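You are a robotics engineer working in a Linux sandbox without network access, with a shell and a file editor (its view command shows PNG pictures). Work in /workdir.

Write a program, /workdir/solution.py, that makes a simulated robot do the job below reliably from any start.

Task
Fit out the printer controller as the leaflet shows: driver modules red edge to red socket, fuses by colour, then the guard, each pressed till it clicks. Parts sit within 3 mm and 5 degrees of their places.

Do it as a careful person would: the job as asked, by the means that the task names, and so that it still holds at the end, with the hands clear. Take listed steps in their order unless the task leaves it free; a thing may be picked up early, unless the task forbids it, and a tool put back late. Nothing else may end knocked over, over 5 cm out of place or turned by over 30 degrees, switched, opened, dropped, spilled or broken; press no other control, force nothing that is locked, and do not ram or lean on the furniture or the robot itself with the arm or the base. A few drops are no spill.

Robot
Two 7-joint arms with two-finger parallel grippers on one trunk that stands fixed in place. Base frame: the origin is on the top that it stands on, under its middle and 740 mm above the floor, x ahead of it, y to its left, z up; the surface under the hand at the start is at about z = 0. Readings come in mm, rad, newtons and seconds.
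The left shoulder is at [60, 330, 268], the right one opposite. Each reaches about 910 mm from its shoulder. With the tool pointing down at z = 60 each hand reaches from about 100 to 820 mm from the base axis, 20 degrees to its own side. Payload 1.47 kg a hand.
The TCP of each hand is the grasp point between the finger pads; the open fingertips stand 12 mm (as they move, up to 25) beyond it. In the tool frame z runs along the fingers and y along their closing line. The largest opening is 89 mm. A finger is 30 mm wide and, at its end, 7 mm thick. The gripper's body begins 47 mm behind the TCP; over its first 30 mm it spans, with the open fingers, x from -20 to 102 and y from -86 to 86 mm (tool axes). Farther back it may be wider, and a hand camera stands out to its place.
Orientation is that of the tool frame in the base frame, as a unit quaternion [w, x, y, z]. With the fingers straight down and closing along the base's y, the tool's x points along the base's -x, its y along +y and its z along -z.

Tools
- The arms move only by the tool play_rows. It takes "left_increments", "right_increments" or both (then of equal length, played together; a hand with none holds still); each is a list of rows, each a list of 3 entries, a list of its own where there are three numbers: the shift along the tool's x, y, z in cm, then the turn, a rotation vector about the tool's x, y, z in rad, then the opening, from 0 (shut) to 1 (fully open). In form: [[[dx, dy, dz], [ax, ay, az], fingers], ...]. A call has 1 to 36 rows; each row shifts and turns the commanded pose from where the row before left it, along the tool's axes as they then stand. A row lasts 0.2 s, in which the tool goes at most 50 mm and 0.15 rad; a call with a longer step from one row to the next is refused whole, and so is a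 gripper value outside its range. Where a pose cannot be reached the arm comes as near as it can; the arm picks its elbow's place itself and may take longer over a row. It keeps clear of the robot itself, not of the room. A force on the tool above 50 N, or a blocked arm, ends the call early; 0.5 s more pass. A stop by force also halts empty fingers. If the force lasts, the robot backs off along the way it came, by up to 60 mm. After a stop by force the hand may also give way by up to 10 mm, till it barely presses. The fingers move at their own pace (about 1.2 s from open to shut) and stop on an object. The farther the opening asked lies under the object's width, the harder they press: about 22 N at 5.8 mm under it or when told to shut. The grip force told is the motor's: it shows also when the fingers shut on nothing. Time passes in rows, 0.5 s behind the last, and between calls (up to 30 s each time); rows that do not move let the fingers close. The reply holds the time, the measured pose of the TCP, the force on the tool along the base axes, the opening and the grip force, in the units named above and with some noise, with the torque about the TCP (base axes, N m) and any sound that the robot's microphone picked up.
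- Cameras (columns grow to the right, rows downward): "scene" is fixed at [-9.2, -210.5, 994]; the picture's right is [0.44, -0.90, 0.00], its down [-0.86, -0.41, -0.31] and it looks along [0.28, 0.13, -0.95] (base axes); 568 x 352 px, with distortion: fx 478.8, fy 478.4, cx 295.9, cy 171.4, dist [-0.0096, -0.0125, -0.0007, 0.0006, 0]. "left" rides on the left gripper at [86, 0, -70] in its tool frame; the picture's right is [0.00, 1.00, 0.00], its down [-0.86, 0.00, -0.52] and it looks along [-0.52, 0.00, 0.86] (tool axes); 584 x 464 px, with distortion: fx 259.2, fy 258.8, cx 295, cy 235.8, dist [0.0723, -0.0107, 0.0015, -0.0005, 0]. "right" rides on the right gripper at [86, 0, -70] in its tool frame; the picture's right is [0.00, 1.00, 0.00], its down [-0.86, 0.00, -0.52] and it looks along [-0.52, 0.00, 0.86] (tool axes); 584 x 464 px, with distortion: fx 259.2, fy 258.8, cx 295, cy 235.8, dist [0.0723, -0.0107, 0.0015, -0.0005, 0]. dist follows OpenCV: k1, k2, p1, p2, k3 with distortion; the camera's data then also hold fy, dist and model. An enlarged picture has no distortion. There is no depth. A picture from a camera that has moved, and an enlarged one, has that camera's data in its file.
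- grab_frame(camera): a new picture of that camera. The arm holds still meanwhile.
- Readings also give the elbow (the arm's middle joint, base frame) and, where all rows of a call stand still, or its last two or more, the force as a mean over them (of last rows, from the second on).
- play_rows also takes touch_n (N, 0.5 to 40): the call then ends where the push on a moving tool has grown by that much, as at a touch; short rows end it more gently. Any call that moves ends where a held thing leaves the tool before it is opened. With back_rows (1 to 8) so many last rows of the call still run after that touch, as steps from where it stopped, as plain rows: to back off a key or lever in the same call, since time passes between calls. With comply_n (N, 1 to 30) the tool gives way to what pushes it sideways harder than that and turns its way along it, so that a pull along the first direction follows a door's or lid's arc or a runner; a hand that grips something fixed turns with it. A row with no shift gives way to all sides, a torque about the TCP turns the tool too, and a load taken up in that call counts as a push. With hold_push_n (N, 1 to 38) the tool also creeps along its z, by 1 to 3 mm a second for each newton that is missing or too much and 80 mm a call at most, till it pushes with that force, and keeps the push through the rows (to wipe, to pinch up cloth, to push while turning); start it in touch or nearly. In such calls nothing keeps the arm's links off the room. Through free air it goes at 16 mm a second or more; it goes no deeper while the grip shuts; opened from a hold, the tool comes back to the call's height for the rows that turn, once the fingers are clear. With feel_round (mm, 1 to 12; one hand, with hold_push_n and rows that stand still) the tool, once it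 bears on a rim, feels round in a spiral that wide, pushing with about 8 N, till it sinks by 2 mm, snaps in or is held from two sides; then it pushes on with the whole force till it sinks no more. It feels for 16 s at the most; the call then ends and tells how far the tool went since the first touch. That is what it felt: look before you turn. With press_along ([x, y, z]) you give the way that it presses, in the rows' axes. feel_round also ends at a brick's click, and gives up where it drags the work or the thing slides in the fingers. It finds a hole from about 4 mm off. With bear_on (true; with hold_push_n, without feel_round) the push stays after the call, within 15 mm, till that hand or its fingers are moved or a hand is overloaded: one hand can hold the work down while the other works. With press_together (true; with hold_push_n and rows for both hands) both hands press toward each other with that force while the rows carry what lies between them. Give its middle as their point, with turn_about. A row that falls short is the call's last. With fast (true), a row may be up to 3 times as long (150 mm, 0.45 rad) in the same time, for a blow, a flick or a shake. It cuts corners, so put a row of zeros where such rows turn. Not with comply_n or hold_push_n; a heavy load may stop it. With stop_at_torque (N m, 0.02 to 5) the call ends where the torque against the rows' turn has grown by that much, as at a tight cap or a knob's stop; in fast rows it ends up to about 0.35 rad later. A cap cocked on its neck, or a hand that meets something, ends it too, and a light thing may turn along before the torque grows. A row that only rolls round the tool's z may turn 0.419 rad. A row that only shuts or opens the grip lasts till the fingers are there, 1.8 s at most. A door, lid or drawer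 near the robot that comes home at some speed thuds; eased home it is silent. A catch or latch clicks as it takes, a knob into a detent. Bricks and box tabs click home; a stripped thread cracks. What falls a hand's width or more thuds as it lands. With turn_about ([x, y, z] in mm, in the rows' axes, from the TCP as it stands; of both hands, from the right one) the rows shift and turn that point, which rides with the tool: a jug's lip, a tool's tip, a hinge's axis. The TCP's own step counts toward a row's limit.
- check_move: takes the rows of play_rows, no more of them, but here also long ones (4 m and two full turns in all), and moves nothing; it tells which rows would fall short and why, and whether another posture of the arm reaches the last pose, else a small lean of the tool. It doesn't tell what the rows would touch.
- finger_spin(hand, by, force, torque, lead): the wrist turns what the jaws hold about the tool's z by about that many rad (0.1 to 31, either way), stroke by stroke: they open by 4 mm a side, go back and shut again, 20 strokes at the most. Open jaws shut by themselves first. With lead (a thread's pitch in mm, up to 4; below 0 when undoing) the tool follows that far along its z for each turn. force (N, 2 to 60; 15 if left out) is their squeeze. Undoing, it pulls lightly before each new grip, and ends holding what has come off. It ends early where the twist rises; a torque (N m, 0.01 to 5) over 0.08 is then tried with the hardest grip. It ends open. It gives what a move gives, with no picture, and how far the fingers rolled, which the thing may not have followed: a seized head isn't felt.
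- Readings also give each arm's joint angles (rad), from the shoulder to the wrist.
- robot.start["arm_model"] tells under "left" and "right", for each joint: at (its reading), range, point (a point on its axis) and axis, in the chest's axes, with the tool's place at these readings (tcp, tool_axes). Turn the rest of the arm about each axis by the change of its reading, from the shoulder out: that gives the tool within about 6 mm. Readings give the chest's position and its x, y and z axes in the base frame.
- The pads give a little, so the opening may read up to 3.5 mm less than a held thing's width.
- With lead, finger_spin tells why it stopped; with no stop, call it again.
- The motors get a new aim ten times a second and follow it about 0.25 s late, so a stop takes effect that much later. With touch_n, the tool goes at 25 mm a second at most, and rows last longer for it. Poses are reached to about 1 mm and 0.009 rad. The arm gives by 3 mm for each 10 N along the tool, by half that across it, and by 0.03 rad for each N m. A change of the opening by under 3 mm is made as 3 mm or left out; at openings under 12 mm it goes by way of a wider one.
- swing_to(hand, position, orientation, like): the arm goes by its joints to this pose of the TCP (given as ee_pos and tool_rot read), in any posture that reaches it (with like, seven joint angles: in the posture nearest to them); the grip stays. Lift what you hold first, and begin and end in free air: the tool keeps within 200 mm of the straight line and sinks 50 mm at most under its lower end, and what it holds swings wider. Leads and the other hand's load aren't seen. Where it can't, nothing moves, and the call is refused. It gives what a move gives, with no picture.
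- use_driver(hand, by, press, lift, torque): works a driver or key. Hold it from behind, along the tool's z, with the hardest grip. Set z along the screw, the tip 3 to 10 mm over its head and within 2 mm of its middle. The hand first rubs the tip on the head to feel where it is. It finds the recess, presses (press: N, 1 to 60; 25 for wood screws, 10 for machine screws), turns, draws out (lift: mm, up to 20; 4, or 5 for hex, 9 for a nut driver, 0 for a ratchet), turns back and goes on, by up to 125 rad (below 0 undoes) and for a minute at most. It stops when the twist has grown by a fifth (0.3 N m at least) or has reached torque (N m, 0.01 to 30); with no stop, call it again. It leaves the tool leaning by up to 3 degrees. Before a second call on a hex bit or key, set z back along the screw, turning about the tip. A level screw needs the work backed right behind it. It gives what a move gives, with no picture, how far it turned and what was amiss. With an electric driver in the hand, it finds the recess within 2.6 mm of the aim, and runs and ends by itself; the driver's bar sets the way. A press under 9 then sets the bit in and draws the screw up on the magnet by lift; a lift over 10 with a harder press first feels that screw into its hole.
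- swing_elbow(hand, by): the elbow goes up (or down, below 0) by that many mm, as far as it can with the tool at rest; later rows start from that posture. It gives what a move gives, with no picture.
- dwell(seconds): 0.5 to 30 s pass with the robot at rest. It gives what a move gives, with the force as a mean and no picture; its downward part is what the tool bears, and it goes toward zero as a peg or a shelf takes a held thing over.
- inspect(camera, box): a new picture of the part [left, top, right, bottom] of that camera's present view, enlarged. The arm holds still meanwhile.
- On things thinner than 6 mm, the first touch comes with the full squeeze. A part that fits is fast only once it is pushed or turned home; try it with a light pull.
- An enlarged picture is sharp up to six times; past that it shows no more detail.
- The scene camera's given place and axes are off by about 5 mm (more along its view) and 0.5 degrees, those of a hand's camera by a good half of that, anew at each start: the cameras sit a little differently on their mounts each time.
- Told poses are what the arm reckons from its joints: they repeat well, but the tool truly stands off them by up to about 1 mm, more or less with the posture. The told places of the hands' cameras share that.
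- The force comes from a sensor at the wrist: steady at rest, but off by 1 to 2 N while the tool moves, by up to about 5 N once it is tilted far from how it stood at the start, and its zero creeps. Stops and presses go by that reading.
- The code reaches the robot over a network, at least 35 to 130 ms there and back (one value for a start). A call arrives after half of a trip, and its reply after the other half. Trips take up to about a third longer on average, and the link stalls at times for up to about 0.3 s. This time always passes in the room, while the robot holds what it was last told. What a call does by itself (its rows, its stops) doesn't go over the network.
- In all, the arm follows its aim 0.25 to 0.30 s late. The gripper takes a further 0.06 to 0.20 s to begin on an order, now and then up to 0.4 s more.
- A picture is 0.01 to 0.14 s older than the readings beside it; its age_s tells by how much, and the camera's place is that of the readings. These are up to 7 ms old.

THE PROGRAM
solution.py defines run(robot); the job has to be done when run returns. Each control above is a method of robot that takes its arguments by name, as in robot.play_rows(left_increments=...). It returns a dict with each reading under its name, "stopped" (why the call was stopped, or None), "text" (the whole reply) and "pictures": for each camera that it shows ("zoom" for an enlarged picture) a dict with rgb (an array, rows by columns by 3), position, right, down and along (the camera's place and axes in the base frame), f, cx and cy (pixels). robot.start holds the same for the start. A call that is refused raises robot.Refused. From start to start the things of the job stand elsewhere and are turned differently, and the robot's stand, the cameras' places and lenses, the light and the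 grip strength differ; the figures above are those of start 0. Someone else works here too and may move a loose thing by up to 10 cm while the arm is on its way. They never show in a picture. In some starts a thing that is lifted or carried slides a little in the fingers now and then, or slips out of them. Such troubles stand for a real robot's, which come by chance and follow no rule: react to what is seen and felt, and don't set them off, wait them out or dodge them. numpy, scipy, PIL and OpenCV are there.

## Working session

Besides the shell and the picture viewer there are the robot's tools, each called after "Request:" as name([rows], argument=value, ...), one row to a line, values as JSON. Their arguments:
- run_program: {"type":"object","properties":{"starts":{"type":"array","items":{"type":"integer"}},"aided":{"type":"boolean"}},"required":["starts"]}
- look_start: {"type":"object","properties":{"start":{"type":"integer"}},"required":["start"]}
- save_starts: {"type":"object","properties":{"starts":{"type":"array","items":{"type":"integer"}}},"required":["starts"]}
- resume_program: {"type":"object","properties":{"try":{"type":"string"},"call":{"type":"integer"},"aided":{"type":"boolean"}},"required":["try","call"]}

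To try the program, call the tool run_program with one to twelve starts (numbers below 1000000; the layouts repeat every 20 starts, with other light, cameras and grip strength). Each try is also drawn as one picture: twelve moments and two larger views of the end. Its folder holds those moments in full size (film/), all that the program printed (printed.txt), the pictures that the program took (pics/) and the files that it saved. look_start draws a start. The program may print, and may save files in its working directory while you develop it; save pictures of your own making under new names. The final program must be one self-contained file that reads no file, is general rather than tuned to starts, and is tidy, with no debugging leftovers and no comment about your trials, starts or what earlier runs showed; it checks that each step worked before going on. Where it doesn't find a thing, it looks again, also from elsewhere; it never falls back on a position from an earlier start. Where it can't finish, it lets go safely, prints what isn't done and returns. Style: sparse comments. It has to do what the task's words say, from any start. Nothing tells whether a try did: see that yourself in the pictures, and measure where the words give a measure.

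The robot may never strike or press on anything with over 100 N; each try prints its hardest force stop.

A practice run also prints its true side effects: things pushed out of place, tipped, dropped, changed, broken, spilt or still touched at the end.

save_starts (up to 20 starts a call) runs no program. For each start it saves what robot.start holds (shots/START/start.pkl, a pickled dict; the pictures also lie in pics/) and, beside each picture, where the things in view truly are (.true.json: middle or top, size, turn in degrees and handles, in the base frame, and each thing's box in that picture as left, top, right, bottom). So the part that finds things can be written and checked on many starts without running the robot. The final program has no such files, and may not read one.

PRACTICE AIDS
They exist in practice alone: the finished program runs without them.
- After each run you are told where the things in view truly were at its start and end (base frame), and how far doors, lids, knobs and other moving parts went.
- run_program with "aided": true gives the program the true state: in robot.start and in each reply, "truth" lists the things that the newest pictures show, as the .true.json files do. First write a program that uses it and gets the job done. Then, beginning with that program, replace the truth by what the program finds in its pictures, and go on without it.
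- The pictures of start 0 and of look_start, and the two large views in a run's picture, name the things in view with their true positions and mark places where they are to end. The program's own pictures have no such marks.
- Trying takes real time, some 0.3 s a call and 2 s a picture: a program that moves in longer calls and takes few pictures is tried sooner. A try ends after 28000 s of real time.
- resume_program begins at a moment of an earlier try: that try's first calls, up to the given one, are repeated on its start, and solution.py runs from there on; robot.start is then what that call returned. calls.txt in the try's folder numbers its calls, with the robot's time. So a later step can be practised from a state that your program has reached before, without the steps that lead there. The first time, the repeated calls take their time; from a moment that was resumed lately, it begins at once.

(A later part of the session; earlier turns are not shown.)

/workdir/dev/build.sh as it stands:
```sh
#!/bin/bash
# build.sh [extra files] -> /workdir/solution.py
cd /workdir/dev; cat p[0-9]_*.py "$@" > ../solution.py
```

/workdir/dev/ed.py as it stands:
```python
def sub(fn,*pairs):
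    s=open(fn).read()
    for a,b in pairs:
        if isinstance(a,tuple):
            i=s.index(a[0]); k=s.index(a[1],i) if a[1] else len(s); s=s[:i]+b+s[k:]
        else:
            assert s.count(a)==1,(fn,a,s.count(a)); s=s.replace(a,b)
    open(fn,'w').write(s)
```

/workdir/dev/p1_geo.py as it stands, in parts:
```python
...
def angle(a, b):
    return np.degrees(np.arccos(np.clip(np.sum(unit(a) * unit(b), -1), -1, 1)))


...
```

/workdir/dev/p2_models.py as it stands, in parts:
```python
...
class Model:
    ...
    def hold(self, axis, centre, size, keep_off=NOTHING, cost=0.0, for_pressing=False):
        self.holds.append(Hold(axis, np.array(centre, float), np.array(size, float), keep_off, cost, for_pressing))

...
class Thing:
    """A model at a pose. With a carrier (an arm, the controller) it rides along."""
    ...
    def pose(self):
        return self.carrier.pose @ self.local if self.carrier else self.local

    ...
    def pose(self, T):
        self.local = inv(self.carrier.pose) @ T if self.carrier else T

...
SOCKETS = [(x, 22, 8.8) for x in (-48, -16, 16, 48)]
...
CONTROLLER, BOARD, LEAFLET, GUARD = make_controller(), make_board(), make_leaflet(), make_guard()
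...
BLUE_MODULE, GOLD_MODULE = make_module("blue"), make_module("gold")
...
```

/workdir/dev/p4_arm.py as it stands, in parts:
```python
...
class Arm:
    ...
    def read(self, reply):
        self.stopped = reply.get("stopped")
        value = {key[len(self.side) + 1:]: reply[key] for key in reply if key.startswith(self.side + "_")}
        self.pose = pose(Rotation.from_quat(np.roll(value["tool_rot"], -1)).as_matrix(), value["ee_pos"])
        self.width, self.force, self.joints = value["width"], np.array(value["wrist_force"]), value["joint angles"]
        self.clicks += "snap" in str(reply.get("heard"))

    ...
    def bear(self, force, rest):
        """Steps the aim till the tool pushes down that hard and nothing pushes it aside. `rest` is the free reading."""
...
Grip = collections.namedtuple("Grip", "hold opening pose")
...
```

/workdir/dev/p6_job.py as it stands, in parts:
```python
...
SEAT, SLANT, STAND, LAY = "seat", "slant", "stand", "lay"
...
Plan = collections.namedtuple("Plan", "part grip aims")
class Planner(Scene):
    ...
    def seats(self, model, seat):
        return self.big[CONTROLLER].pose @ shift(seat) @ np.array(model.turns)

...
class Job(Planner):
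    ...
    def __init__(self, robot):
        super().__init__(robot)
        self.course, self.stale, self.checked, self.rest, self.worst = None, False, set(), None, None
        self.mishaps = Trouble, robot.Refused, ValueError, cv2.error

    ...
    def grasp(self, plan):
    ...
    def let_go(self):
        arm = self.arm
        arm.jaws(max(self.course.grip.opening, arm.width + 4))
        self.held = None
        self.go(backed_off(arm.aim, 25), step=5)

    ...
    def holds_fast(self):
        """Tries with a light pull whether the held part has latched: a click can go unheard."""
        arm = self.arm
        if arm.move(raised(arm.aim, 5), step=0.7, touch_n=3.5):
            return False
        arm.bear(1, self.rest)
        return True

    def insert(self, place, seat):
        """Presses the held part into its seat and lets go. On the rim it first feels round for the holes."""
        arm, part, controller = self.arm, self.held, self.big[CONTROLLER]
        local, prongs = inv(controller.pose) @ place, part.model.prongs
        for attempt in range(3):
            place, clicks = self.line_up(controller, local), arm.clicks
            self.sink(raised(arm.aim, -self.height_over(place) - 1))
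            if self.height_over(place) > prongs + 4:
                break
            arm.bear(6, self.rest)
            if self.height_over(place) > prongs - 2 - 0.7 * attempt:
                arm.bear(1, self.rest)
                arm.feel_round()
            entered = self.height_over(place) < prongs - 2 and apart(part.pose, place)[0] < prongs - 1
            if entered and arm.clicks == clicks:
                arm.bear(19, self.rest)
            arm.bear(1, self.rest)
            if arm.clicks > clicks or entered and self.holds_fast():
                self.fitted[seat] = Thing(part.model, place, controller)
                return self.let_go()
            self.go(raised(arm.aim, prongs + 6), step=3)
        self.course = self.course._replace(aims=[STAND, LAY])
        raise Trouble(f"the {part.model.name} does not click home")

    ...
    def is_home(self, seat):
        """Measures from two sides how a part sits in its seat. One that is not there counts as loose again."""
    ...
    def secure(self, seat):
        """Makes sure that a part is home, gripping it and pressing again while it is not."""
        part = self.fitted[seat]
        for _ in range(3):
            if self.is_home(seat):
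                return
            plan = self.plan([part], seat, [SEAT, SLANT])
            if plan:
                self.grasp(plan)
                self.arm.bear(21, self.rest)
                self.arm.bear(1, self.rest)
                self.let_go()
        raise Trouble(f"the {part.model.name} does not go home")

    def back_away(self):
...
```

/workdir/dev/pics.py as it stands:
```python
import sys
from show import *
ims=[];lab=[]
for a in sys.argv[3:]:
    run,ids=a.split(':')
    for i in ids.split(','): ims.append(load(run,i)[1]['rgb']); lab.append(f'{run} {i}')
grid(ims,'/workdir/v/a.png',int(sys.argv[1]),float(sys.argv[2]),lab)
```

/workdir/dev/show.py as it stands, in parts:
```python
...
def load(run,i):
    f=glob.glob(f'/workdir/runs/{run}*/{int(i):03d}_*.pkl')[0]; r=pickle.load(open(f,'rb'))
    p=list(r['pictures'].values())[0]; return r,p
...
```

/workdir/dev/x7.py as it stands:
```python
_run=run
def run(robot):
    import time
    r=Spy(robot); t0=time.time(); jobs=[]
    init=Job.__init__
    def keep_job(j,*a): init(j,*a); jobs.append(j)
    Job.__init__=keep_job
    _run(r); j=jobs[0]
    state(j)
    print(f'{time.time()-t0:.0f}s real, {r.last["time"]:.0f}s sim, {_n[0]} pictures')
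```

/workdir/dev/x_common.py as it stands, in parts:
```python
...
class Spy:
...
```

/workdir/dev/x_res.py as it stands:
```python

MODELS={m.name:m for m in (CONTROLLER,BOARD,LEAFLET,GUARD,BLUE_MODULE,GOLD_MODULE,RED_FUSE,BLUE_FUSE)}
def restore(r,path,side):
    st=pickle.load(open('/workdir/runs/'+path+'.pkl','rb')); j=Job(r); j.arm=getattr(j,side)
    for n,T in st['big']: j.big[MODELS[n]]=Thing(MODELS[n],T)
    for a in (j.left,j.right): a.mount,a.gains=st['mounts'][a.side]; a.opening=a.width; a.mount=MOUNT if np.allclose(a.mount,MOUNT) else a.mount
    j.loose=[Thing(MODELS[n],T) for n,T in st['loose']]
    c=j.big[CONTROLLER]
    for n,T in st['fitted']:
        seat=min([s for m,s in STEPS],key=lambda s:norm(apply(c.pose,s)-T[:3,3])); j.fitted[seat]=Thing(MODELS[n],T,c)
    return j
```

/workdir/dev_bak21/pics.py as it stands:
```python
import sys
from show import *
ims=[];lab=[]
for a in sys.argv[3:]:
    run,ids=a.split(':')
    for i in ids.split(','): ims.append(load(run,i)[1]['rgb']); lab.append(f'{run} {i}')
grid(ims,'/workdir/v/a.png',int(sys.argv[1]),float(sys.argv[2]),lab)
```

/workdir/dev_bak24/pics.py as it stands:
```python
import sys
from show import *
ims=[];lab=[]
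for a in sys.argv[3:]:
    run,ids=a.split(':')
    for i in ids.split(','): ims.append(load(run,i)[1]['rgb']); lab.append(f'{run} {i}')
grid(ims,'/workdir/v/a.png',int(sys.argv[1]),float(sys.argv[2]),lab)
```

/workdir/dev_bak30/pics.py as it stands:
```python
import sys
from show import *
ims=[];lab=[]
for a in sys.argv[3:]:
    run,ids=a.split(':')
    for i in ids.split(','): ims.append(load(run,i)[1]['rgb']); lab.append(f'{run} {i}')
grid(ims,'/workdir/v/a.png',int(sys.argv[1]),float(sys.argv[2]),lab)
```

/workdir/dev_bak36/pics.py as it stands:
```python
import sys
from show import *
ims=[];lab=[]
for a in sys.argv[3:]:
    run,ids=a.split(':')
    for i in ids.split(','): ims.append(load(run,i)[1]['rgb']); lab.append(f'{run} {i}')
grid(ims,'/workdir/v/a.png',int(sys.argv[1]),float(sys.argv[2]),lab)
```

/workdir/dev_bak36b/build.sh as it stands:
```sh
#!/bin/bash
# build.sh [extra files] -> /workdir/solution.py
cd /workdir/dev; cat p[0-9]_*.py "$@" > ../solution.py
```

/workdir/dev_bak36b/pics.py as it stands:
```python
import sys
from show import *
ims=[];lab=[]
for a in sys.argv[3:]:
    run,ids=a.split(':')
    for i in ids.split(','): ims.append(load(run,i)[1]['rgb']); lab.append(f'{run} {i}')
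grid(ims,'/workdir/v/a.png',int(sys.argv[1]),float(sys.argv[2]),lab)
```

Request:
resume_program(try="036_start88", call=288, aided=true)

```text
start 88: the program ran to its end; ended at 535 s after 15 calls; force stops 0; side effects: none; picture: runs/037_start88/film.png
truly, at the start (base frame, mm): printer controller middle [292.0, -255.0, 40.0], turned -92.0 degrees; blue driver module middle [317.0, 15.0, 16.0], turned 107.0 degrees; blue driver module middle [252.0, -141.0, 7.0], turned -92.0 degrees; blue driver module middle [278.0, -76.0, 16.0], turned 32.0 degrees; gold driver module middle [244.0, 66.0, 7.0], turned 119.0 degrees; red blade fuse middle [392.0, -56.0, 2.0], turned 96.0 degrees; blue blade fuse middle [345.0, -26.0, 11.0], turned 0.0 degrees; board guard middle [246.0, -576.0, 20.0], turned 151.0 degrees; controller leaflet middle [519.0, -153.0, 133.0], turned -92.0 degrees; guard board middle [310.0, -514.0, 5.0], turned -89.0 degrees; module board middle [290.0, -35.0, 10.0], turned -90.0 degrees
truly, at the end (base frame, mm): printer controller middle [291.0, -253.0, 40.0], turned -92.0 degrees; blue driver module middle [315.0, -205.0, 55.0], turned -92.0 degrees; blue driver module middle [252.0, -140.0, 7.0], turned -92.0 degrees; blue driver module middle [278.0, -76.0, 16.0], turned 32.0 degrees; gold driver module middle [244.0, 66.0, 7.0], turned 119.0 degrees; red blade fuse middle [392.0, -56.0, 2.0], turned 96.0 degrees; blue blade fuse middle [345.0, -26.0, 11.0], turned 0.0 degrees; board guard middle [246.0, -576.0, 20.0], turned 151.0 degrees; guard board middle [310.0, -514.0, 5.0], turned -89.0 degrees
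fast True [ 0.  -0.4  0.4] [ 314.6 -202.    80.5]
secured [-48.64671111  22.24702087   9.62579543]
```

```bash
cd /workdir/dev; cat ../runs/037_start88/log.txt | sed -e 's/ el=[0-9]* q=\[[^]]*\]//' | cut -c1-220; python3 - <<'EOF'
import pickle,glob
for f in sorted(glob.glob('/workdir/runs/037_start88/0*_zoom.pkl')):
    print([t for t in pickle.load(open(f,'rb'))['truth'] if 'driver' in t['name']])
EOF
grep -h "< is_home" ../runs/03[46]_*/log.txt | awk '{print $4,$0}' | python3 -c "
import sys,re,numpy as np
v=[(l.split()[0],*map(float,re.search(r'\[(.*)\]',l)[1].split()),float(l.split()[-1])) for l in sys.stdin]
z=np.array([x[3] for x in v]); print(len(v),np.percentile(z,[0,1,5,50,95,99,100])); print([x for x in v if x[3]>0.6 or x[0]!='True'])"; python3 pics.py 2 1 037_start88:0,1
```

```text
[1] l 10 {'touch_n': 3.5} t=510.1 p=[314.6, -202.0, 80.5] w=14.8/26 F=[-0.3, 0.1, -0.1] stopped in row 4 (left hand): the force on the tool changed by as much as was asked; the commanded pose now lies on the row's line, 
[2] l 3  t=511.2 p=[314.6, -202.0, 80.5] w=14.8/26 F=[-0.3, -0.1, -0.1]  
[3] l 3  t=512.4 p=[314.6, -202.0, 80.5] w=14.8/27 F=[-0.6, 0.8, 2.5]  
[4] l 3  t=513.6 p=[314.6, -202.0, 80.5] w=14.8/27 F=[0.0, -0.4, 0.4]  
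[5] l 4  t=515.2 p=[314.6, -202.0, 80.5] w=23.9/0 F=[-0.2, 0.0, 0.0]  
[6] l 7  t=517.2 p=[313.6, -202.0, 105.6] w=23.9/0 F=[-0.4, 0.0, -0.2]  
> secure z#0
> is_home z#0
[8] l 19  t=521.6 p=[290.7, -215.4, 172.9] w=88.7/0 F=[-0.3, -0.1, 0.0]  
   refit controller 0.92 d=[-0.02  0.14 -0.04] 0.0deg zoom#0
[11] l 19  t=526.2 p=[329.4, -227.0, 172.8] w=88.7/0 F=[-0.2, -0.1, -0.1]  
   refit controller 0.86 d=[-0.08 -0.09  0.  ] 0.1deg zoom#1
   track blue module 0.57 d=[0.11 1.2  0.93] 1.6deg zoom#1
< is_home 9s True off [-0.65  0.25  0.83] tilt 4.1
< secure 9s 
[13] l 4  t=529.2 p=[329.4, -227.1, 172.9] w=88.7/0 F=[-0.4, -0.2, 0.1]  
[15] l 27  t=535.3 p=[259.4, 599.9, 342.7] w=88.7/0 F=[-0.4, -0.3, 0.0]  
[{'name': 'blue driver module', 'centre': [315.0, -205.0, 55.0], 'size': [15.0, 20.0, 23.0], 'yaw': -92.0, 'tilt': 6, 'foot_top_z': [42.0, 67.0]}, {'name': 'blue driver module', 'centre': [252.0, -140.0, 7.0], 'size': [15.0, 20.0, 23.0], 'yaw': -92.0, 'tilt': 97, 'foot_top_z': [-2.0, 16.0]}, {'name': 'blue driver module', 'centre': [278.0, -76.0, 16.0], 'size': [15.0, 20.0, 23.0], 'yaw': 32.0, 'tilt': 97, 'foot_top_z': [7.0, 25.0]}, {'name': 'gold driver module', 'centre': [244.0, 66.0, 7.0], 'size': [15.0, 20.0, 23.0], 'yaw': 119.0, 'tilt': 97, 'foot_top_z': [-2.0, 16.0]}]
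[{'name': 'blue driver module', 'centre': [315.0, -205.0, 55.0], 'size': [15.0, 20.0, 23.0], 'yaw': -92.0, 'tilt': 6, 'foot_top_z': [42.0, 67.0]}, {'name': 'blue driver module', 'centre': [252.0, -140.0, 7.0], 'size': [15.0, 20.0, 23.0], 'yaw': -92.0, 'tilt': 97, 'foot_top_z': [-2.0, 16.0]}, {'name': 'blue driver module', 'centre': [278.0, -76.0, 16.0], 'size': [15.0, 20.0, 23.0], 'yaw': 32.0, 'tilt': 97, 'foot_top_z': [7.0, 25.0]}, {'name': 'gold driver module', 'centre': [244.0, 66.0, 7.0], 'size': [15.0, 20.0, 23.0], 'yaw': 119.0, 'tilt': 97, 'foot_top_z': [-2.0, 16.0]}]
280 [-1.53   -0.8942 -0.7725 -0.31    0.654   1.4031  2.16  ]
[('False', -0.32, 0.28, 0.27, 4.3), ('True', 0.24, -0.51, 0.99, 0.2), ('True', -0.04, -0.13, 0.97, 0.1), ('True', 0.17, -0.29, 0.99, 1.1), ('True', -0.63, -0.06, 1.38, 0.4), ('True', 0.12, 0.0, 0.81, 0.1), ('True', -0.08, -0.38, 0.61, 0.1), ('True', -0.14, -0.04, 0.73, 0.5), ('True', 0.42, -0.5, 0.78, 1.0), ('True', 0.27, -0.32, 1.49, 0.1), ('True', 0.35, -0.2, 0.65, 0.4), ('True', 0.16, -0.19, 1.35, 0.2), ('True', 2.18, 0.08, 1.54, 0.5), ('False', 0.9, -1.92, 2.16, 0.4), ('True', 0.32, -0.22, 0.97, 0.2), ('True', -0.54, -0.15, 0.65, 1.9), ('True', -0.14, -0.17, 0.92, 0.2), ('True', 1.29, -0.37, 1.37, 0.2)]
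```

View /workdir/v/a.png

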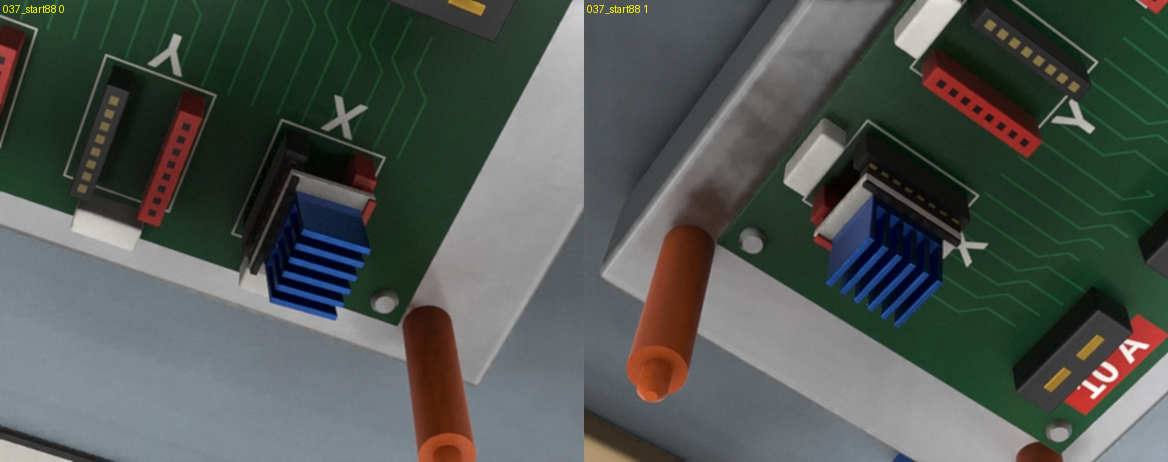

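```bash
cd /workdir/dev; grep -h "< is_home" ../runs/03[46]_*/log.txt ../runs/029_*/log.txt | awk '{print $NF}' | sort -n | tail -12 | tr '\n' ' '; cat > x13.py <<'EOF'
MODE='regrip1'
def tell(r):
    print([(t['centre'],t['tilt']) for t in r.truth if 'driver' in t['name'] and t['centre'][2]>40 or t['name']=='printer controller'])
def run(robot):
    r=Spy(robot); j=restore(r,'036_start88/trouble50','left'); arm=j.left
    arm.opening=5; j.rest=np.array([-0.5,0.2,0]); c=j.big[CONTROLLER]; seat=SOCKETS[0]
    print('fast',j.holds_fast(),arm.force,arm.pose[:3,3])
    part=j.fitted[seat]=Thing(BLUE_MODULE,j.seats(BLUE_MODULE,seat)[0],c)
    j.course=Plan(None,Grip(BLUE_MODULE.holds[2],24,None),[SEAT]); j.let_go()
    print(j.is_home(seat)); tell(r)
    for k in range(2):
        plan=j.plan([part],seat,[SEAT,SLANT]); print('axis',plan.grip.hold.axis)
        j.grasp(plan); print('clicks',arm.clicks); arm.bear(21,j.rest); arm.bear(1,j.rest); j.let_go(); print('clicks',arm.clicks)
        print(j.is_home(seat),part.local[:3,3],angle(part.local[:3,2],Z)); tell(r)
        if arm.clicks: break
        BLUE_MODULE.holds[2]=BLUE_MODULE.holds[2]._replace(for_pressing=False)
EOF
./build.sh x_common.py x6.py x_res.py x13.py
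```

```text
2.8 2.8 2.9 3.4 3.5 3.8 3.8 3.9 3.9 3.9 4.3 4.7 
```

Request:
resume_program(try="036_start88", call=288, aided=true)

```text
start 88: the program ran to its end; ended at 586 s after 52 calls; force stops 0; side effects: none; picture: runs/038_start88/film.png
truly, at the start (base frame, mm): printer controller middle [292.0, -255.0, 40.0], turned -92.0 degrees; blue driver module middle [317.0, 15.0, 16.0], turned 107.0 degrees; blue driver module middle [252.0, -141.0, 7.0], turned -92.0 degrees; blue driver module middle [278.0, -76.0, 16.0], turned 32.0 degrees; gold driver module middle [244.0, 66.0, 7.0], turned 119.0 degrees; red blade fuse middle [392.0, -56.0, 2.0], turned 96.0 degrees; blue blade fuse middle [345.0, -26.0, 11.0], turned 0.0 degrees; board guard middle [246.0, -576.0, 20.0], turned 151.0 degrees; controller leaflet middle [519.0, -153.0, 133.0], turned -92.0 degrees; guard board middle [310.0, -514.0, 5.0], turned -89.0 degrees; module board middle [290.0, -35.0, 10.0], turned -90.0 degrees
truly, at the end (base frame, mm): printer controller middle [291.0, -253.0, 40.0], turned -92.0 degrees; blue driver module middle [315.0, -206.0, 53.0], turned -92.0 degrees; blue driver module middle [252.0, -140.0, 7.0], turned -92.0 degrees; blue driver module middle [278.0, -76.0, 16.0], turned 32.0 degrees; gold driver module middle [244.0, 66.0, 7.0], turned 119.0 degrees; red blade fuse middle [392.0, -56.0, 2.0], turned 96.0 degrees; blue blade fuse middle [345.0, -26.0, 11.0], turned 0.0 degrees; board guard middle [246.0, -576.0, 20.0], turned 151.0 degrees; controller leaflet middle [519.0, -153.0, 133.0], turned -92.0 degrees; module board middle [290.0, -35.0, 10.0], turned -90.0 degrees; guard board middle [310.0, -514.0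, 5.0], turned -89.0 degrees
fast True [ 0.  -0.4  0.4] [ 314.6 -202.    80.5]
False
[([291.0, -253.0, 40.0], 0), ([315.0, -205.0, 55.0], 6)]
axis 1
clicks 0
clicks 1
True [-47.8441707   22.21379098   8.32423536] 0.9613500571300009
[([291.0, -253.0, 40.0], 0), ([315.0, -206.0, 53.0], 1)]
```

```bash
cd /workdir/dev; cat > t_home.py <<'EOF'
import re,glob,numpy as np,pickle,collections
N={'blue module':'blue driver module','gold module':'gold driver module','red fuse':'red blade fuse','blue fuse':'blue blade fuse','orange guard':'board guard'}
H=collections.defaultdict(list)
for d in sorted(glob.glob('/workdir/runs/029*')+glob.glob('/workdir/runs/03[46]*')+glob.glob('/workdir/runs/04*')):
    L=open(d+'/log.txt').read().split('\n')
    for i,l in enumerate(L):
        if l.startswith('< is_home'):
            m=re.search(r'track (\w+ \w+) ([\d.]+) .*zoom#(\d+)',L[i-1]); 
            r=pickle.load(open(glob.glob(f'{d}/{int(m[3]):03d}_zoom.pkl')[0],'rb'))
            ts=[t for t in r['truth'] if t['name']==N[m[1]] and t['centre'][2]>40]
            tilt=float(l.split()[-1]); kind=m[1].split()[1]
            if ts: H[kind].append((max(t['tilt'] for t in ts),tilt,max(t['centre'][2] for t in ts),float(m[2]),l.split()[3],d[14:],l.split('off')[1]))
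for k,v in H.items():
    print(k,len(v),collections.Counter(x[0] for x in v),collections.Counter(x[2] for x in v))
    for x in v:
        if x[0]>2 or x[1]>2.6 or x[4]!='True': print('   ',x)
EOF
python3 t_home.py
```

```text
module 266 Counter({1: 159, 0: 80, 2: 13, 3: 10, 4: 3, 5: 1}) Counter({53.0: 231, 54.0: 35})
    (3, 2.3, 54.0, 0.77, 'True', '029_start48', ' [-0.51  0.43 -0.3 ] tilt 2.3')
    (4, 3.5, 54.0, 0.85, 'True', '029_start50', ' [0.21 0.26 0.09] tilt 3.5')
    (3, 0.6, 54.0, 0.8, 'True', '029_start50', ' [-0.01  0.1  -0.32] tilt 0.6')
    (3, 0.5, 54.0, 0.87, 'True', '029_start50', ' [ 0.06  0.23 -0.3 ] tilt 0.5')
    (3, 2.4, 54.0, 0.87, 'True', '029_start50', ' [0.19 0.04 0.2 ] tilt 2.4')
    (4, 3.8, 54.0, 0.9, 'True', '029_start57', ' [-0.25  0.06  0.15] tilt 3.8')
    (3, 1.0, 54.0, 0.83, 'True', '029_start57', ' [-0.07 -0.24 -0.28] tilt 1.0')
    (3, 0.3, 54.0, 0.87, 'True', '029_start57', ' [ 0.    0.01 -0.4 ] tilt 0.3')
    (3, 2.8, 54.0, 0.83, 'True', '029_start57', ' [-0.21  0.14  0.22] tilt 2.8')
    (5, 4.3, 54.0, 0.8, 'False', '034_start67', ' [-0.32  0.28  0.27] tilt 4.3')
    (3, 2.4, 54.0, 0.88, 'True', '036_start85', ' [-0.18  0.2  -0.08] tilt 2.4')
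    (4, 3.9, 54.0, 0.82, 'True', '036_start87', ' [-0.18  0.28  0.03] tilt 3.9')
    (3, 2.9, 54.0, 0.85, 'True', '036_start87', ' [-0.11  0.21  0.23] tilt 2.9')
    (3, 1.7, 54.0, 0.7, 'True', '036_start90', ' [ 0.73  0.07 -0.39] tilt 1.7')
fuse 130 Counter({0: 66, 1: 54, 2: 4, 4: 3, 3: 2, 5: 1}) Counter({51.0: 123, 52.0: 7})
    (5, 4.7, 52.0, 0.62, 'False', '029_start51', ' [-0.4   0.13  0.75] tilt 4.7')
    (1, 2.8, 51.0, 0.63, 'True', '029_start51', ' [0.34 0.11 0.12] tilt 2.8')
    (4, 3.8, 52.0, 0.71, 'True', '034_start67', ' [ 0.01 -0.32 -0.12] tilt 3.8')
    (4, 3.9, 52.0, 0.81, 'True', '034_start67', ' [-0.13 -0.28 -0.19] tilt 3.9')
    (3, 0.4, 52.0, 0.68, 'True', '034_start79', ' [-0.21  0.01  0.24] tilt 0.4')
    (0, 0.4, 51.0, 0.63, 'False', '036_start87', ' [ 0.9  -1.92  2.16] tilt 0.4')
    (4, 3.9, 52.0, 0.56, 'True', '036_start97', ' [ 0.17 -0.02  0.55] tilt 3.9')
    (3, 3.4, 52.0, 0.82, 'True', '036_start97', ' [ 0.1  -0.03  0.58] tilt 3.4')
guard 33 Counter({0: 33}) Counter({83.0: 32, 84.0: 1})
    (0, 0.4, 84.0, 0.67, 'False', '029_start51', ' [-0.07 -0.13  2.11] tilt 0.4')
    (0, 0.3, 83.0, 0.64, 'False', '029_start51', ' [-0.18 -0.27  1.63] tilt 0.3')
```

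```bash
cd /workdir/dev; cat > /tmp/e2.py <<'EOF'
from ed import sub
sub('p6_job.py',('''        """Tries with a light pull whether the held part has latched: a click can go unheard."""
''','''        """Tries with a light pull whether the held part is stuck. A full pull would lift the controller."""
'''),('''            if arm.clicks > clicks or entered and self.holds_fast():
                self.fitted[seat] = Thing(part.model, place, controller)
''','''            if arm.clicks > clicks or entered and self.holds_fast():
                self.fitted[seat], self.pressed[seat] = Thing(part.model, place, controller), arm.clicks > clicks
'''),('''        """Makes sure that a part is home, gripping it and pressing again while it is not."""
        part = self.fitted[seat]
        for _ in range(3):
            if self.is_home(seat):
                return
''','''        """Makes sure that a part is home. One that is not, or has not clicked, is gripped anew and pressed."""
        part = self.fitted[seat]
        for attempt in range(3):
            if self.is_home(seat) and (attempt or self.pressed.get(seat)):
                return
'''),('''                self.arm.bear(1, self.rest)
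                self.let_go()
''','''                self.arm.bear(1, self.rest)
                self.pressed[seat] = True
                self.let_go()
'''),('''        self.course, self.stale, self.checked, self.rest, self.worst = None, False, set(), None, None
''','''        self.course, self.stale, self.rest, self.worst = None, False, None, None
        self.pressed, self.checked = {}, set()
'''))
EOF
PYTHONPATH=. python3 /tmp/e2.py; awk 'length>120' p*.py; ./build.sh x_common.py x6.py x7.py; cat build.sh
```

```text
#!/bin/bash
# build.sh [extra files] -> /workdir/solution.py
cd /workdir/dev; cat p[0-9]_*.py "$@" > ../solution.py
```

Request:
run_program(starts=[102,103,106,109,112,113,114,115,119,118,108,117], aided=true)

```text
start 102: the program ran to its end; ended at 1503 s after 866 calls; force stops 0; side effects: none; picture: runs/039_start102/film.png
truly, at the start (base frame, mm): printer controller middle [277.0, -72.0, 40.0], turned 168.0 degrees; blue driver module middle [332.0, 180.0, 16.0], turned -10.0 degrees; blue driver module middle [268.0, 53.0, 16.0], turned 11.0 degrees; blue driver module middle [309.0, 53.0, 16.0], turned 138.0 degrees; gold driver module middle [177.0, 153.0, 7.0], turned -179.0 degrees; red blade fuse middle [355.0, 37.0, 2.0], turned -69.0 degrees; blue blade fuse middle [345.0, 145.0, 20.0], turned -90.0 degrees; board guard middle [248.0, -365.0, 20.0], turned -71.0 degrees; controller leaflet middle [518.0, -217.0, 133.0], turned -89.0 degrees; module board middle [290.0, 115.0, 10.0], turned -90.0 degrees; guard board middle [288.0, -304.0, 5.0], turned -87.0 degrees
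truly, at the end (base frame, mm): printer controller middle [277.0, -72.0, 40.0], turned 168.0 degrees; blue driver module middle [320.0, -104.0, 53.0], turned 168.0 degrees; blue driver module middle [257.0, -90.0, 53.0], turned 168.0 degrees; blue driver module middle [288.0, -97.0, 53.0], turned 168.0 degrees; gold driver module middle [226.0, -83.0, 53.0], turned 168.0 degrees; red blade fuse middle [334.0, -59.0, 51.0], turned -13.0 degrees; blue blade fuse middle [298.0, -52.0, 51.0], turned -12.0 degrees; board guard middle [277.0, -72.0, 83.0], turned -12.0 degrees
trying again: the left arm was stopped: stopped in row 29 (left hand): the held thing left the tool; the commanded pose is now the measured one
trying again: the right arm was stopped: stopped in row 5 (right hand): the held thing left the tool; the commanded pose is now the measured one
All parts and the guard are home.
1510s real, 1503s sim, 183 pictures

start 103: the program ran to its end; ended at 1445 s after 832 calls; force stops 0; side effects: none; picture: runs/039_start103/film.png
truly, at the start (base frame, mm): printer controller middle [306.0, -183.0, 40.0], turned 76.0 degrees; blue driver module middle [305.0, 54.0, 22.0], turned -85.0 degrees; blue driver module middle [231.0, -30.0, 16.0], turned 139.0 degrees; blue driver module middle [334.0, -34.0, 16.0], turned 76.0 degrees; gold driver module middle [248.0, 73.0, 16.0], turned -136.0 degrees; red blade fuse middle [351.0, -2.0, 20.0], turned -85.0 degrees; blue blade fuse middle [344.0, 89.0, 11.0], turned 65.0 degrees; board guard middle [288.0, -453.0, 20.0], turned 106.0 degrees; controller leaflet middle [516.0, -227.0, 133.0], turned -87.0 degrees; module board middle [293.0, 23.0, 10.0], turned -85.0 degrees; guard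 board middle [309.0, -424.0, 5.0], turned -99.0 degrees
truly, at the end (base frame, mm): printer controller middle [218.0, -181.0, 40.0], turned 77.0 degrees; blue driver module middle [186.0, -223.0, 53.0], turned 77.0 degrees; blue driver module middle [193.0, -192.0, 53.0], turned 77.0 degrees; blue driver module middle [201.0, -161.0, 53.0], turned 77.0 degrees; gold driver module middle [208.0, -130.0, 53.0], turned 77.0 degrees; red blade fuse middle [230.0, -238.0, 51.0], turned -103.0 degrees; blue blade fuse middle [238.0, -202.0, 51.0], turned -103.0 degrees; board guard middle [218.0, -181.0, 83.0], turned -103.0 degrees; guard board middle [309.0, -424.0, 5.0], turned -99.0 degrees
trying again: the controller is no longer where it was
trying again: the blue fuse has turned in the fingers
trying again: the right arm was stopped: stopped in row 5 (right hand): the held thing left the tool; the commanded pose is now the measured one
All parts and the guard are home.
1497s real, 1445s sim, 181 pictures

start 106: the program ran to its end; ended at 1644 s after 920 calls; force stops 0; side effects: none; picture: runs/039_start106/film.png
truly, at the start (base frame, mm): printer controller middle [219.0, -211.0, 40.0], turned -89.0 degrees; blue driver module middle [235.0, 32.0, 16.0], turned 110.0 degrees; blue driver module middle [178.0, -34.0, 16.0], turned -149.0 degrees; blue driver module middle [282.0, -33.0, 16.0], turned -35.0 degrees; gold driver module middle [170.0, 4.0, 16.0], turned -92.0 degrees; red blade fuse middle [311.0, -67.0, 2.0], turned -5.0 degrees; blue blade fuse middle [334.0, 21.0, 2.0], turned -32.0 degrees; board guard middle [257.0, -510.0, 20.0], turned -11.0 degrees; controller leaflet middle [440.0, -208.0, 133.0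], turned -92.0 degrees; guard board middle [244.0, -429.0, 5.0], turned -90.0 degrees; module board middle [240.0, 15.0, 10.0], turned -90.0 degrees
truly, at the end (base frame, mm): printer controller middle [219.0, -210.0, 40.0], turned -89.0 degrees; blue driver module middle [241.0, -194.0, 53.0], turned -89.0 degrees; blue driver module middle [240.0, -162.0, 54.0], turned -89.0 degrees; blue driver module middle [241.0, -226.0, 53.0], turned -89.0 degrees; gold driver module middle [242.0, -258.0, 53.0], turned -89.0 degrees; red blade fuse middle [194.0, -159.0, 51.0], turned -89.0 degrees; blue blade fuse middle [195.0, -194.0, 51.0], turned 91.0 degrees; board guard middle [219.0, -210.0, 83.0], turned 91.0 degrees; guard board middle [244.0, -429.0, 5.0], turned -90.0 degrees
trying again: the left arm was stopped: stopped in row 7 (left hand): the held thing left the tool; the commanded pose is now the measured one
All parts and the guard are home.
1571s real, 1644s sim, 166 pictures

start 109: the program ran to its end; ended at 1557 s after 863 calls; force stops 0; side effects: none; picture: runs/039_start109/film.png
truly, at the start (base frame, mm): printer controller middle [305.0, -81.0, 40.0], turned -95.0 degrees; blue driver module middle [308.0, 147.0, 22.0], turned -91.0 degrees; blue driver module middle [190.0, 88.0, 10.0], turned 173.0 degrees; blue driver module middle [288.0, 68.0, 16.0], turned -175.0 degrees; gold driver module middle [241.0, 121.0, 16.0], turned -134.0 degrees; red blade fuse middle [347.0, 86.0, 20.0], turned -91.0 degrees; blue blade fuse middle [365.0, 178.0, 11.0], turned 83.0 degrees; board guard middle [260.0, -329.0, 20.0], turned -114.0 degrees; controller leaflet middle [514.0, -83.0, 133.0], turned -92.0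 degrees; module board middle [293.0, 117.0, 10.0], turned -91.0 degrees; guard board middle [251.0, -352.0, 5.0], turned -111.0 degrees
truly, at the end (base frame, mm): printer controller middle [219.0, -74.0, 40.0], turned -107.0 degrees; blue driver module middle [254.0, -35.0, 53.0], turned -107.0 degrees; blue driver module middle [245.0, -65.0, 53.0], turned -107.0 degrees; blue driver module middle [236.0, -96.0, 53.0], turned -107.0 degrees; gold driver module middle [226.0, -127.0, 53.0], turned -107.0 degrees; red blade fuse middle [212.0, -18.0, 51.0], turned 72.0 degrees; blue blade fuse middle [201.0, -52.0, 51.0], turned 73.0 degrees; board guard middle [219.0, -74.0, 83.0], turned -107.0 degrees
trying again: the controller does not look the same from all sides
trying again: the blue fuse has turned in the fingers
All parts and the guard are home.
1540s real, 1557s sim, 168 pictures

start 112: the program ran to its end; ended at 1545 s after 872 calls; force stops 0; side effects: none; picture: runs/039_start112/film.png
truly, at the start (base frame, mm): printer controller middle [265.0, -108.0, 40.0], turned -88.0 degrees; blue driver module middle [292.0, 225.0, 7.0], turned 17.0 degrees; blue driver module middle [189.0, 67.0, 10.0], turned -165.0 degrees; blue driver module middle [298.0, 26.0, 10.0], turned -111.0 degrees; gold driver module middle [203.0, 113.0, 12.0], turned -178.0 degrees; red blade fuse middle [365.0, 67.0, 11.0], turned -118.0 degrees; blue blade fuse middle [347.0, 107.0, 11.0], turned -164.0 degrees; board guard middle [290.0, -363.0, 20.0], turned -110.0 degrees; controller leaflet middle [511.0, 35.0, 133.0], turned -95.0 degrees; module board middle [290.0, 115.0, 10.0], turned -90.0 degrees; guard board middle [257.0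, -336.0, 5.0], turned -76.0 degrees
truly, at the end (base frame, mm): printer controller middle [191.0, -73.0, 40.0], turned -86.0 degrees; blue driver module middle [210.0, -23.0, 53.0], turned -86.0 degrees; blue driver module middle [214.0, -87.0, 53.0], turned -86.0 degrees; blue driver module middle [212.0, -55.0, 53.0], turned -86.0 degrees; gold driver module middle [216.0, -119.0, 53.0], turned -86.0 degrees; red blade fuse middle [164.0, -23.0, 51.0], turned 94.0 degrees; blue blade fuse middle [166.0, -58.0, 51.0], turned 93.0 degrees; board guard middle [191.0, -73.0, 83.0], turned -86.0 degrees
trying again: the left arm was stopped: out of reach
All parts and the guard are home.
1584s real, 1545s sim, 178 pictures

start 113: the program ran to its end; ended at 1132 s after 650 calls; force stops 0; side effects: none; picture: runs/039_start113/film.png
truly, at the start (base frame, mm): printer controller middle [296.0, -168.0, 40.0], turned -20.0 degrees; blue driver module middle [295.0, 95.0, 12.0], turned 124.0 degrees; blue driver module middle [233.0, -2.0, 16.0], turned 130.0 degrees; blue driver module middle [305.0, -15.0, 22.0], turned -90.0 degrees; gold driver module middle [263.0, 76.0, 16.0], turned -115.0 degrees; red blade fuse middle [341.0, -36.0, 11.0], turned -9.0 degrees; blue blade fuse middle [345.0, 45.0, 20.0], turned -90.0 degrees; board guard middle [225.0, -423.0, 20.0], turned -41.0 degrees; controller leaflet middle [520.0, -190.0, 133.0], turned -90.0 degrees; module board middle [290.0, 15.0, 10.0], turned -90.0 degrees; guard board middle [261.0, -479.0, 5.0], turned -109.0 degrees
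truly, at the end (base frame, mm): printer controller middle [296.0, -168.0, 40.0], turned -20.0 degrees; blue driver module middle [319.0, -153.0, 53.0], turned -20.0 degrees; blue driver module middle [289.0, -142.0, 53.0], turned -20.0 degrees; blue driver module middle [259.0, -131.0, 53.0], turned -20.0 degrees; gold driver module middle [349.0, -164.0, 53.0], turned -20.0 degrees; red blade fuse middle [239.0, -172.0, 51.0], turned 160.0 degrees; blue blade fuse middle [273.0, -185.0, 51.0], turned -20.0 degrees; board guard middle [296.0, -168.0, 83.0], turned -20.0 degrees; guard board middle [261.0, -479.0, 5.0], turned -109.0 degrees
All parts and the guard are home.
1069s real, 1132s sim, 130 pictures

start 114: the program ran to its end; ended at 1820 s after 1057 calls; force stops 0; side effects: none; picture: runs/039_start114/film.png
truly, at the start (base frame, mm): printer controller middle [266.0, -101.0, 40.0], turned -85.0 degrees; blue driver module middle [305.0, 145.0, 22.0], turned -90.0 degrees; blue driver module middle [283.0, 36.0, 11.0], turned -126.0 degrees; blue driver module middle [329.0, 103.0, 16.0], turned -148.0 degrees; gold driver module middle [241.0, 121.0, 16.0], turned -78.0 degrees; red blade fuse middle [359.0, 60.0, 11.0], turned -66.0 degrees; blue blade fuse middle [374.0, 167.0, 7.0], turned -161.0 degrees; board guard middle [329.0, -368.0, 20.0], turned -92.0 degrees; controller leaflet middle [512.0, -111.0, 133.0], turned -89.0 degrees; module board middle [290.0, 115.0, 10.0], turned -90.0 degrees; guard board middle [287.0, -329.0, 5.0], turned -96.0 degrees
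truly, at the end (base frame, mm): printer controller middle [266.0, -101.0, 40.0], turned -85.0 degrees; blue driver module middle [284.0, -52.0, 53.0], turned -85.0 degrees; blue driver module middle [287.0, -84.0, 53.0], turned -85.0 degrees; blue driver module middle [289.0, -116.0, 53.0], turned -85.0 degrees; gold driver module middle [292.0, -148.0, 53.0], turned -85.0 degrees; red blade fuse middle [238.0, -52.0, 51.0], turned 94.0 degrees; blue blade fuse middle [241.0, -87.0, 51.0], turned -85.0 degrees; board guard middle [266.0, -101.0, 83.0], turned 95.0 degrees
trying again: the left arm was stopped: stopped in row 9 (left hand): the held thing left the tool; the commanded pose is now the measured one
trying again: the left arm was stopped: stopped in row 13 (left hand): the held thing left the tool; the commanded pose is now the measured one
trying again: the left arm was stopped: stopped in row 9 (left hand): the held thing left the tool; the commanded pose is now the measured one
trying again: the blue fuse is no longer where it was
trying again: the blue fuse has turned in the fingers
All parts and the guard are home.
1776s real, 1820s sim, 234 pictures

start 115: the program ran to its end; ended at 2294 s after 1633 calls; force stops 0; side effects: none; picture: runs/039_start115/film.png
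truly, at the start (base frame, mm): printer controller middle [216.0, -192.0, 40.0], turned -88.0 degrees; blue driver module middle [255.0, 45.0, 22.0], turned -90.0 degrees; blue driver module middle [176.0, -82.0, 10.0], turned -68.0 degrees; blue driver module middle [250.0, -72.0, 10.0], turned -83.0 degrees; gold driver module middle [205.0, 45.0, 22.0], turned -90.0 degrees; red blade fuse middle [275.0, 20.0, 11.0], turned 28.0 degrees; blue blade fuse middle [295.0, 45.0, 20.0], turned -90.0 degrees; board guard middle [246.0, -459.0, 20.0], turned -85.0 degrees; controller leaflet middle [458.0, -179.0, 133.0], turned -91.0 degrees; guard board middle [267.0, -416.0, 5.0], turned -95.0 degrees; module board middle [240.0, 15.0, 10.0], turned -90.0 degrees; folded cleaning cloth middle [890.0, 210.0, 130.0], turned 180.0 degrees
truly, at the end (base frame, mm): printer controller middle [216.0, -192.0, 40.0], turned -88.0 degrees; blue driver module middle [237.0, -143.0, 54.0], turned -88.0 degrees; blue driver module middle [238.0, -175.0, 53.0], turned -88.0 degrees; gold driver module middle [205.0, 45.0, 22.0], turned -90.0 degrees; red blade fuse middle [274.0, 20.0, 11.0], turned 28.0 degrees; blue blade fuse middle [295.0, 45.0, 20.0], turned -90.0 degrees; board guard middle [246.0, -459.0, 20.0], turned -85.0 degrees; guard board middle [267.0, -416.0, 5.0], turned -95.0 degrees
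trying again: the left arm was stopped: stopped in row 8 (left hand): the held thing left the tool; the commanded pose is now the measured one
trying again: the blue module is no longer where it was
trying again: the blue module is not in its seat
trying again: the blue module is not in its seat
trying again: the blue module is not in its seat
trying again: the blue module is not in its seat
trying again: the blue module is not in its seat
trying again: the blue module is not in its seat
trying again: the blue module is not in its seat
trying again: the blue module is not in its seat
trying again: the blue module is not in its seat
trying again: the blue module is not in its seat
trying again: the blue module is not in its seat
trying again: the blue module is not in its seat
trying again: the blue module is not in its seat
trying again: the blue module is not in its seat
trying again: the blue module is not in its seat
Not done: blue module, gold module, red fuse, blue fuse, orange guard
2451s real, 2294s sim, 811 pictures

start 119: the program ran to its end; ended at 1387 s after 809 calls; force stops 0; side effects: none; picture: runs/039_start119/film.png
truly, at the start (base frame, mm): printer controller middle [279.0, -65.0, 40.0], turned -176.0 degrees; blue driver module middle [324.0, 206.0, 7.0], turned 70.0 degrees; blue driver module middle [224.0, 89.0, 16.0], turned -11.0 degrees; blue driver module middle [302.0, 76.0, 22.0], turned -94.0 degrees; gold driver module middle [204.0, 145.0, 11.0], turned 166.0 degrees; red blade fuse middle [340.0, 104.0, 11.0], turned -98.0 degrees; blue blade fuse middle [389.0, 132.0, 2.0], turned -171.0 degrees; board guard middle [279.0, -308.0, 20.0], turned 120.0 degrees; controller leaflet middle [523.0, -79.0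, 133.0], turned -82.0 degrees; module board middle [289.0, 107.0, 10.0], turned -94.0 degrees
truly, at the end (base frame, mm): printer controller middle [279.0, -64.0, 40.0], turned -176.0 degrees; blue driver module middle [296.0, -85.0, 53.0], turned -176.0 degrees; blue driver module middle [264.0, -87.0, 53.0], turned -176.0 degrees; blue driver module middle [328.0, -82.0, 53.0], turned -176.0 degrees; gold driver module middle [232.0, -89.0, 53.0], turned -176.0 degrees; red blade fuse middle [329.0, -36.0, 51.0], turned -176.0 degrees; blue blade fuse middle [293.0, -39.0, 51.0], turned 4.0 degrees; board guard middle [279.0, -64.0, 83.0], turned -176.0 degrees; guard board middle [274.0, -370.0, 5.0], turned -96.0 degrees
All parts and the guard are home.
1313s real, 1387s sim, 152 pictures

start 118: the program ran to its end; ended at 1404 s after 804 calls; force stops 0; side effects: none; picture: runs/039_start118/film.png
truly, at the start (base frame, mm): printer controller middle [299.0, -87.0, 40.0], turned -102.0 degrees; blue driver module middle [294.0, 171.0, 16.0], turned -65.0 degrees; blue driver module middle [226.0, 102.0, 16.0], turned 87.0 degrees; blue driver module middle [285.0, 101.0, 16.0], turned 143.0 degrees; gold driver module middle [255.0, 145.0, 22.0], turned -90.0 degrees; red blade fuse middle [345.0, 85.0, 20.0], turned -90.0 degrees; blue blade fuse middle [393.0, 124.0, 2.0], turned -90.0 degrees; board guard middle [262.0, -400.0, 20.0], turned 2.0 degrees; controller leaflet middle [489.0, -144.0, 133.0], turned -90.0 degrees; module board middle [290.0, 115.0, 10.0], turned -90.0 degrees; guard board middle [286.0, -364.0, 5.0], turned -98.0 degrees
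truly, at the end (base frame, mm): printer controller middle [299.0, -87.0, 40.0], turned -102.0 degrees; blue driver module middle [324.0, -76.0, 53.0], turned -102.0 degrees; blue driver module middle [330.0, -44.0, 53.0], turned -102.0 degrees; blue driver module middle [317.0, -107.0, 53.0], turned -102.0 degrees; gold driver module middle [311.0, -138.0, 53.0], turned -102.0 degrees; red blade fuse middle [286.0, -31.0, 51.0], turned -101.0 degrees; blue blade fuse middle [279.0, -66.0, 51.0], turned -102.0 degrees; board guard middle [299.0, -87.0, 83.0], turned 78.0 degrees; guard board middle [286.0, -364.0, 5.0], turned -98.0 degrees
trying again: the blue module is no longer where it was
trying again: the fingers met something on their way to the blue module
All parts and the guard are home.
1392s real, 1404s sim, 168 pictures

start 108: the program ran to its end; ended at 1472 s after 816 calls; force stops 0; side effects: none; picture: runs/039_start108/film.png
truly, at the start (base frame, mm): printer controller middle [292.0, -255.0, 40.0], turned -92.0 degrees; blue driver module middle [317.0, 15.0, 16.0], turned 107.0 degrees; blue driver module middle [252.0, -141.0, 7.0], turned -92.0 degrees; blue driver module middle [278.0, -76.0, 16.0], turned 32.0 degrees; gold driver module middle [244.0, 66.0, 7.0], turned 119.0 degrees; red blade fuse middle [392.0, -56.0, 2.0], turned 96.0 degrees; blue blade fuse middle [345.0, -26.0, 11.0], turned 0.0 degrees; board guard middle [246.0, -576.0, 20.0], turned 151.0 degrees; controller leaflet middle [519.0, -153.0, 133.0], turned -92.0 degrees; guard board middle [310.0, -514.0, 5.0], turned -89.0 degrees; module board middle [290.0, -35.0, 10.0], turned -90.0 degrees
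truly, at the end (base frame, mm): printer controller middle [291.0, -254.0, 40.0], turned -92.0 degrees; blue driver module middle [314.0, -206.0, 53.0], turned -92.0 degrees; blue driver module middle [313.0, -238.0, 54.0], turned -92.0 degrees; blue driver module middle [313.0, -270.0, 53.0], turned -91.0 degrees; gold driver module middle [312.0, -302.0, 53.0], turned -91.0 degrees; red blade fuse middle [268.0, -201.0, 51.0], turned -91.0 degrees; blue blade fuse middle [267.0, -237.0, 51.0], turned 89.0 degrees; board guard middle [291.0, -254.0, 83.0], turned 88.0 degrees; guard board middle [310.0, -514.0, 5.0], turned -89.0 degrees
All parts and the guard are home.
1403s real, 1472s sim, 153 pictures

start 117: the program ran to its end; ended at 18 s after 34 calls; force stops 0; side effects: none; picture: runs/039_start117/film.png
truly, at the start (base frame, mm): printer controller middle [242.0, -90.0, 40.0], turned -100.0 degrees; blue driver module middle [265.0, 140.0, 22.0], turned -92.0 degrees; blue driver module middle [184.0, 85.0, 16.0], turned -111.0 degrees; blue driver module middle [240.0, 77.0, 16.0], turned -69.0 degrees; gold driver module middle [236.0, 173.0, 16.0], turned -174.0 degrees; red blade fuse middle [298.0, 102.0, 11.0], turned -92.0 degrees; blue blade fuse middle [305.0, 178.0, 7.0], turned 178.0 degrees; board guard middle [239.0, -375.0, 20.0], turned -59.0 degrees; controller leaflet middle [471.0, -114.0, 133.0], turned -94.0 degrees; module board middle [249.0, 110.0, 10.0], turned -92.0 degrees; guard board middle [216.0, -330.0, 5.0], turned -82.0 degrees
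truly, at the end (base frame, mm): printer controller middle [242.0, -90.0, 40.0], turned -100.0 degrees; blue driver module middle [265.0, 140.0, 22.0], turned -92.0 degrees; blue driver module middle [184.0, 85.0, 16.0], turned -111.0 degrees; blue driver module middle [240.0, 77.0, 16.0], turned -69.0 degrees; gold driver module middle [236.0, 173.0, 16.0], turned -174.0 degrees; red blade fuse middle [298.0, 102.0, 11.0], turned -92.0 degrees; blue blade fuse middle [305.0, 178.0, 7.0], turned 178.0 degrees; board guard middle [239.0, -375.0, 20.0], turned -59.0 degrees; module board middle [249.0, 110.0, 10.0], turned -92.0 degrees
trying again: the controller is not to be seen
trying again: the controller is not to be seen
trying again: the controller is not to be seen
ABORT the controller is not to be seen
```

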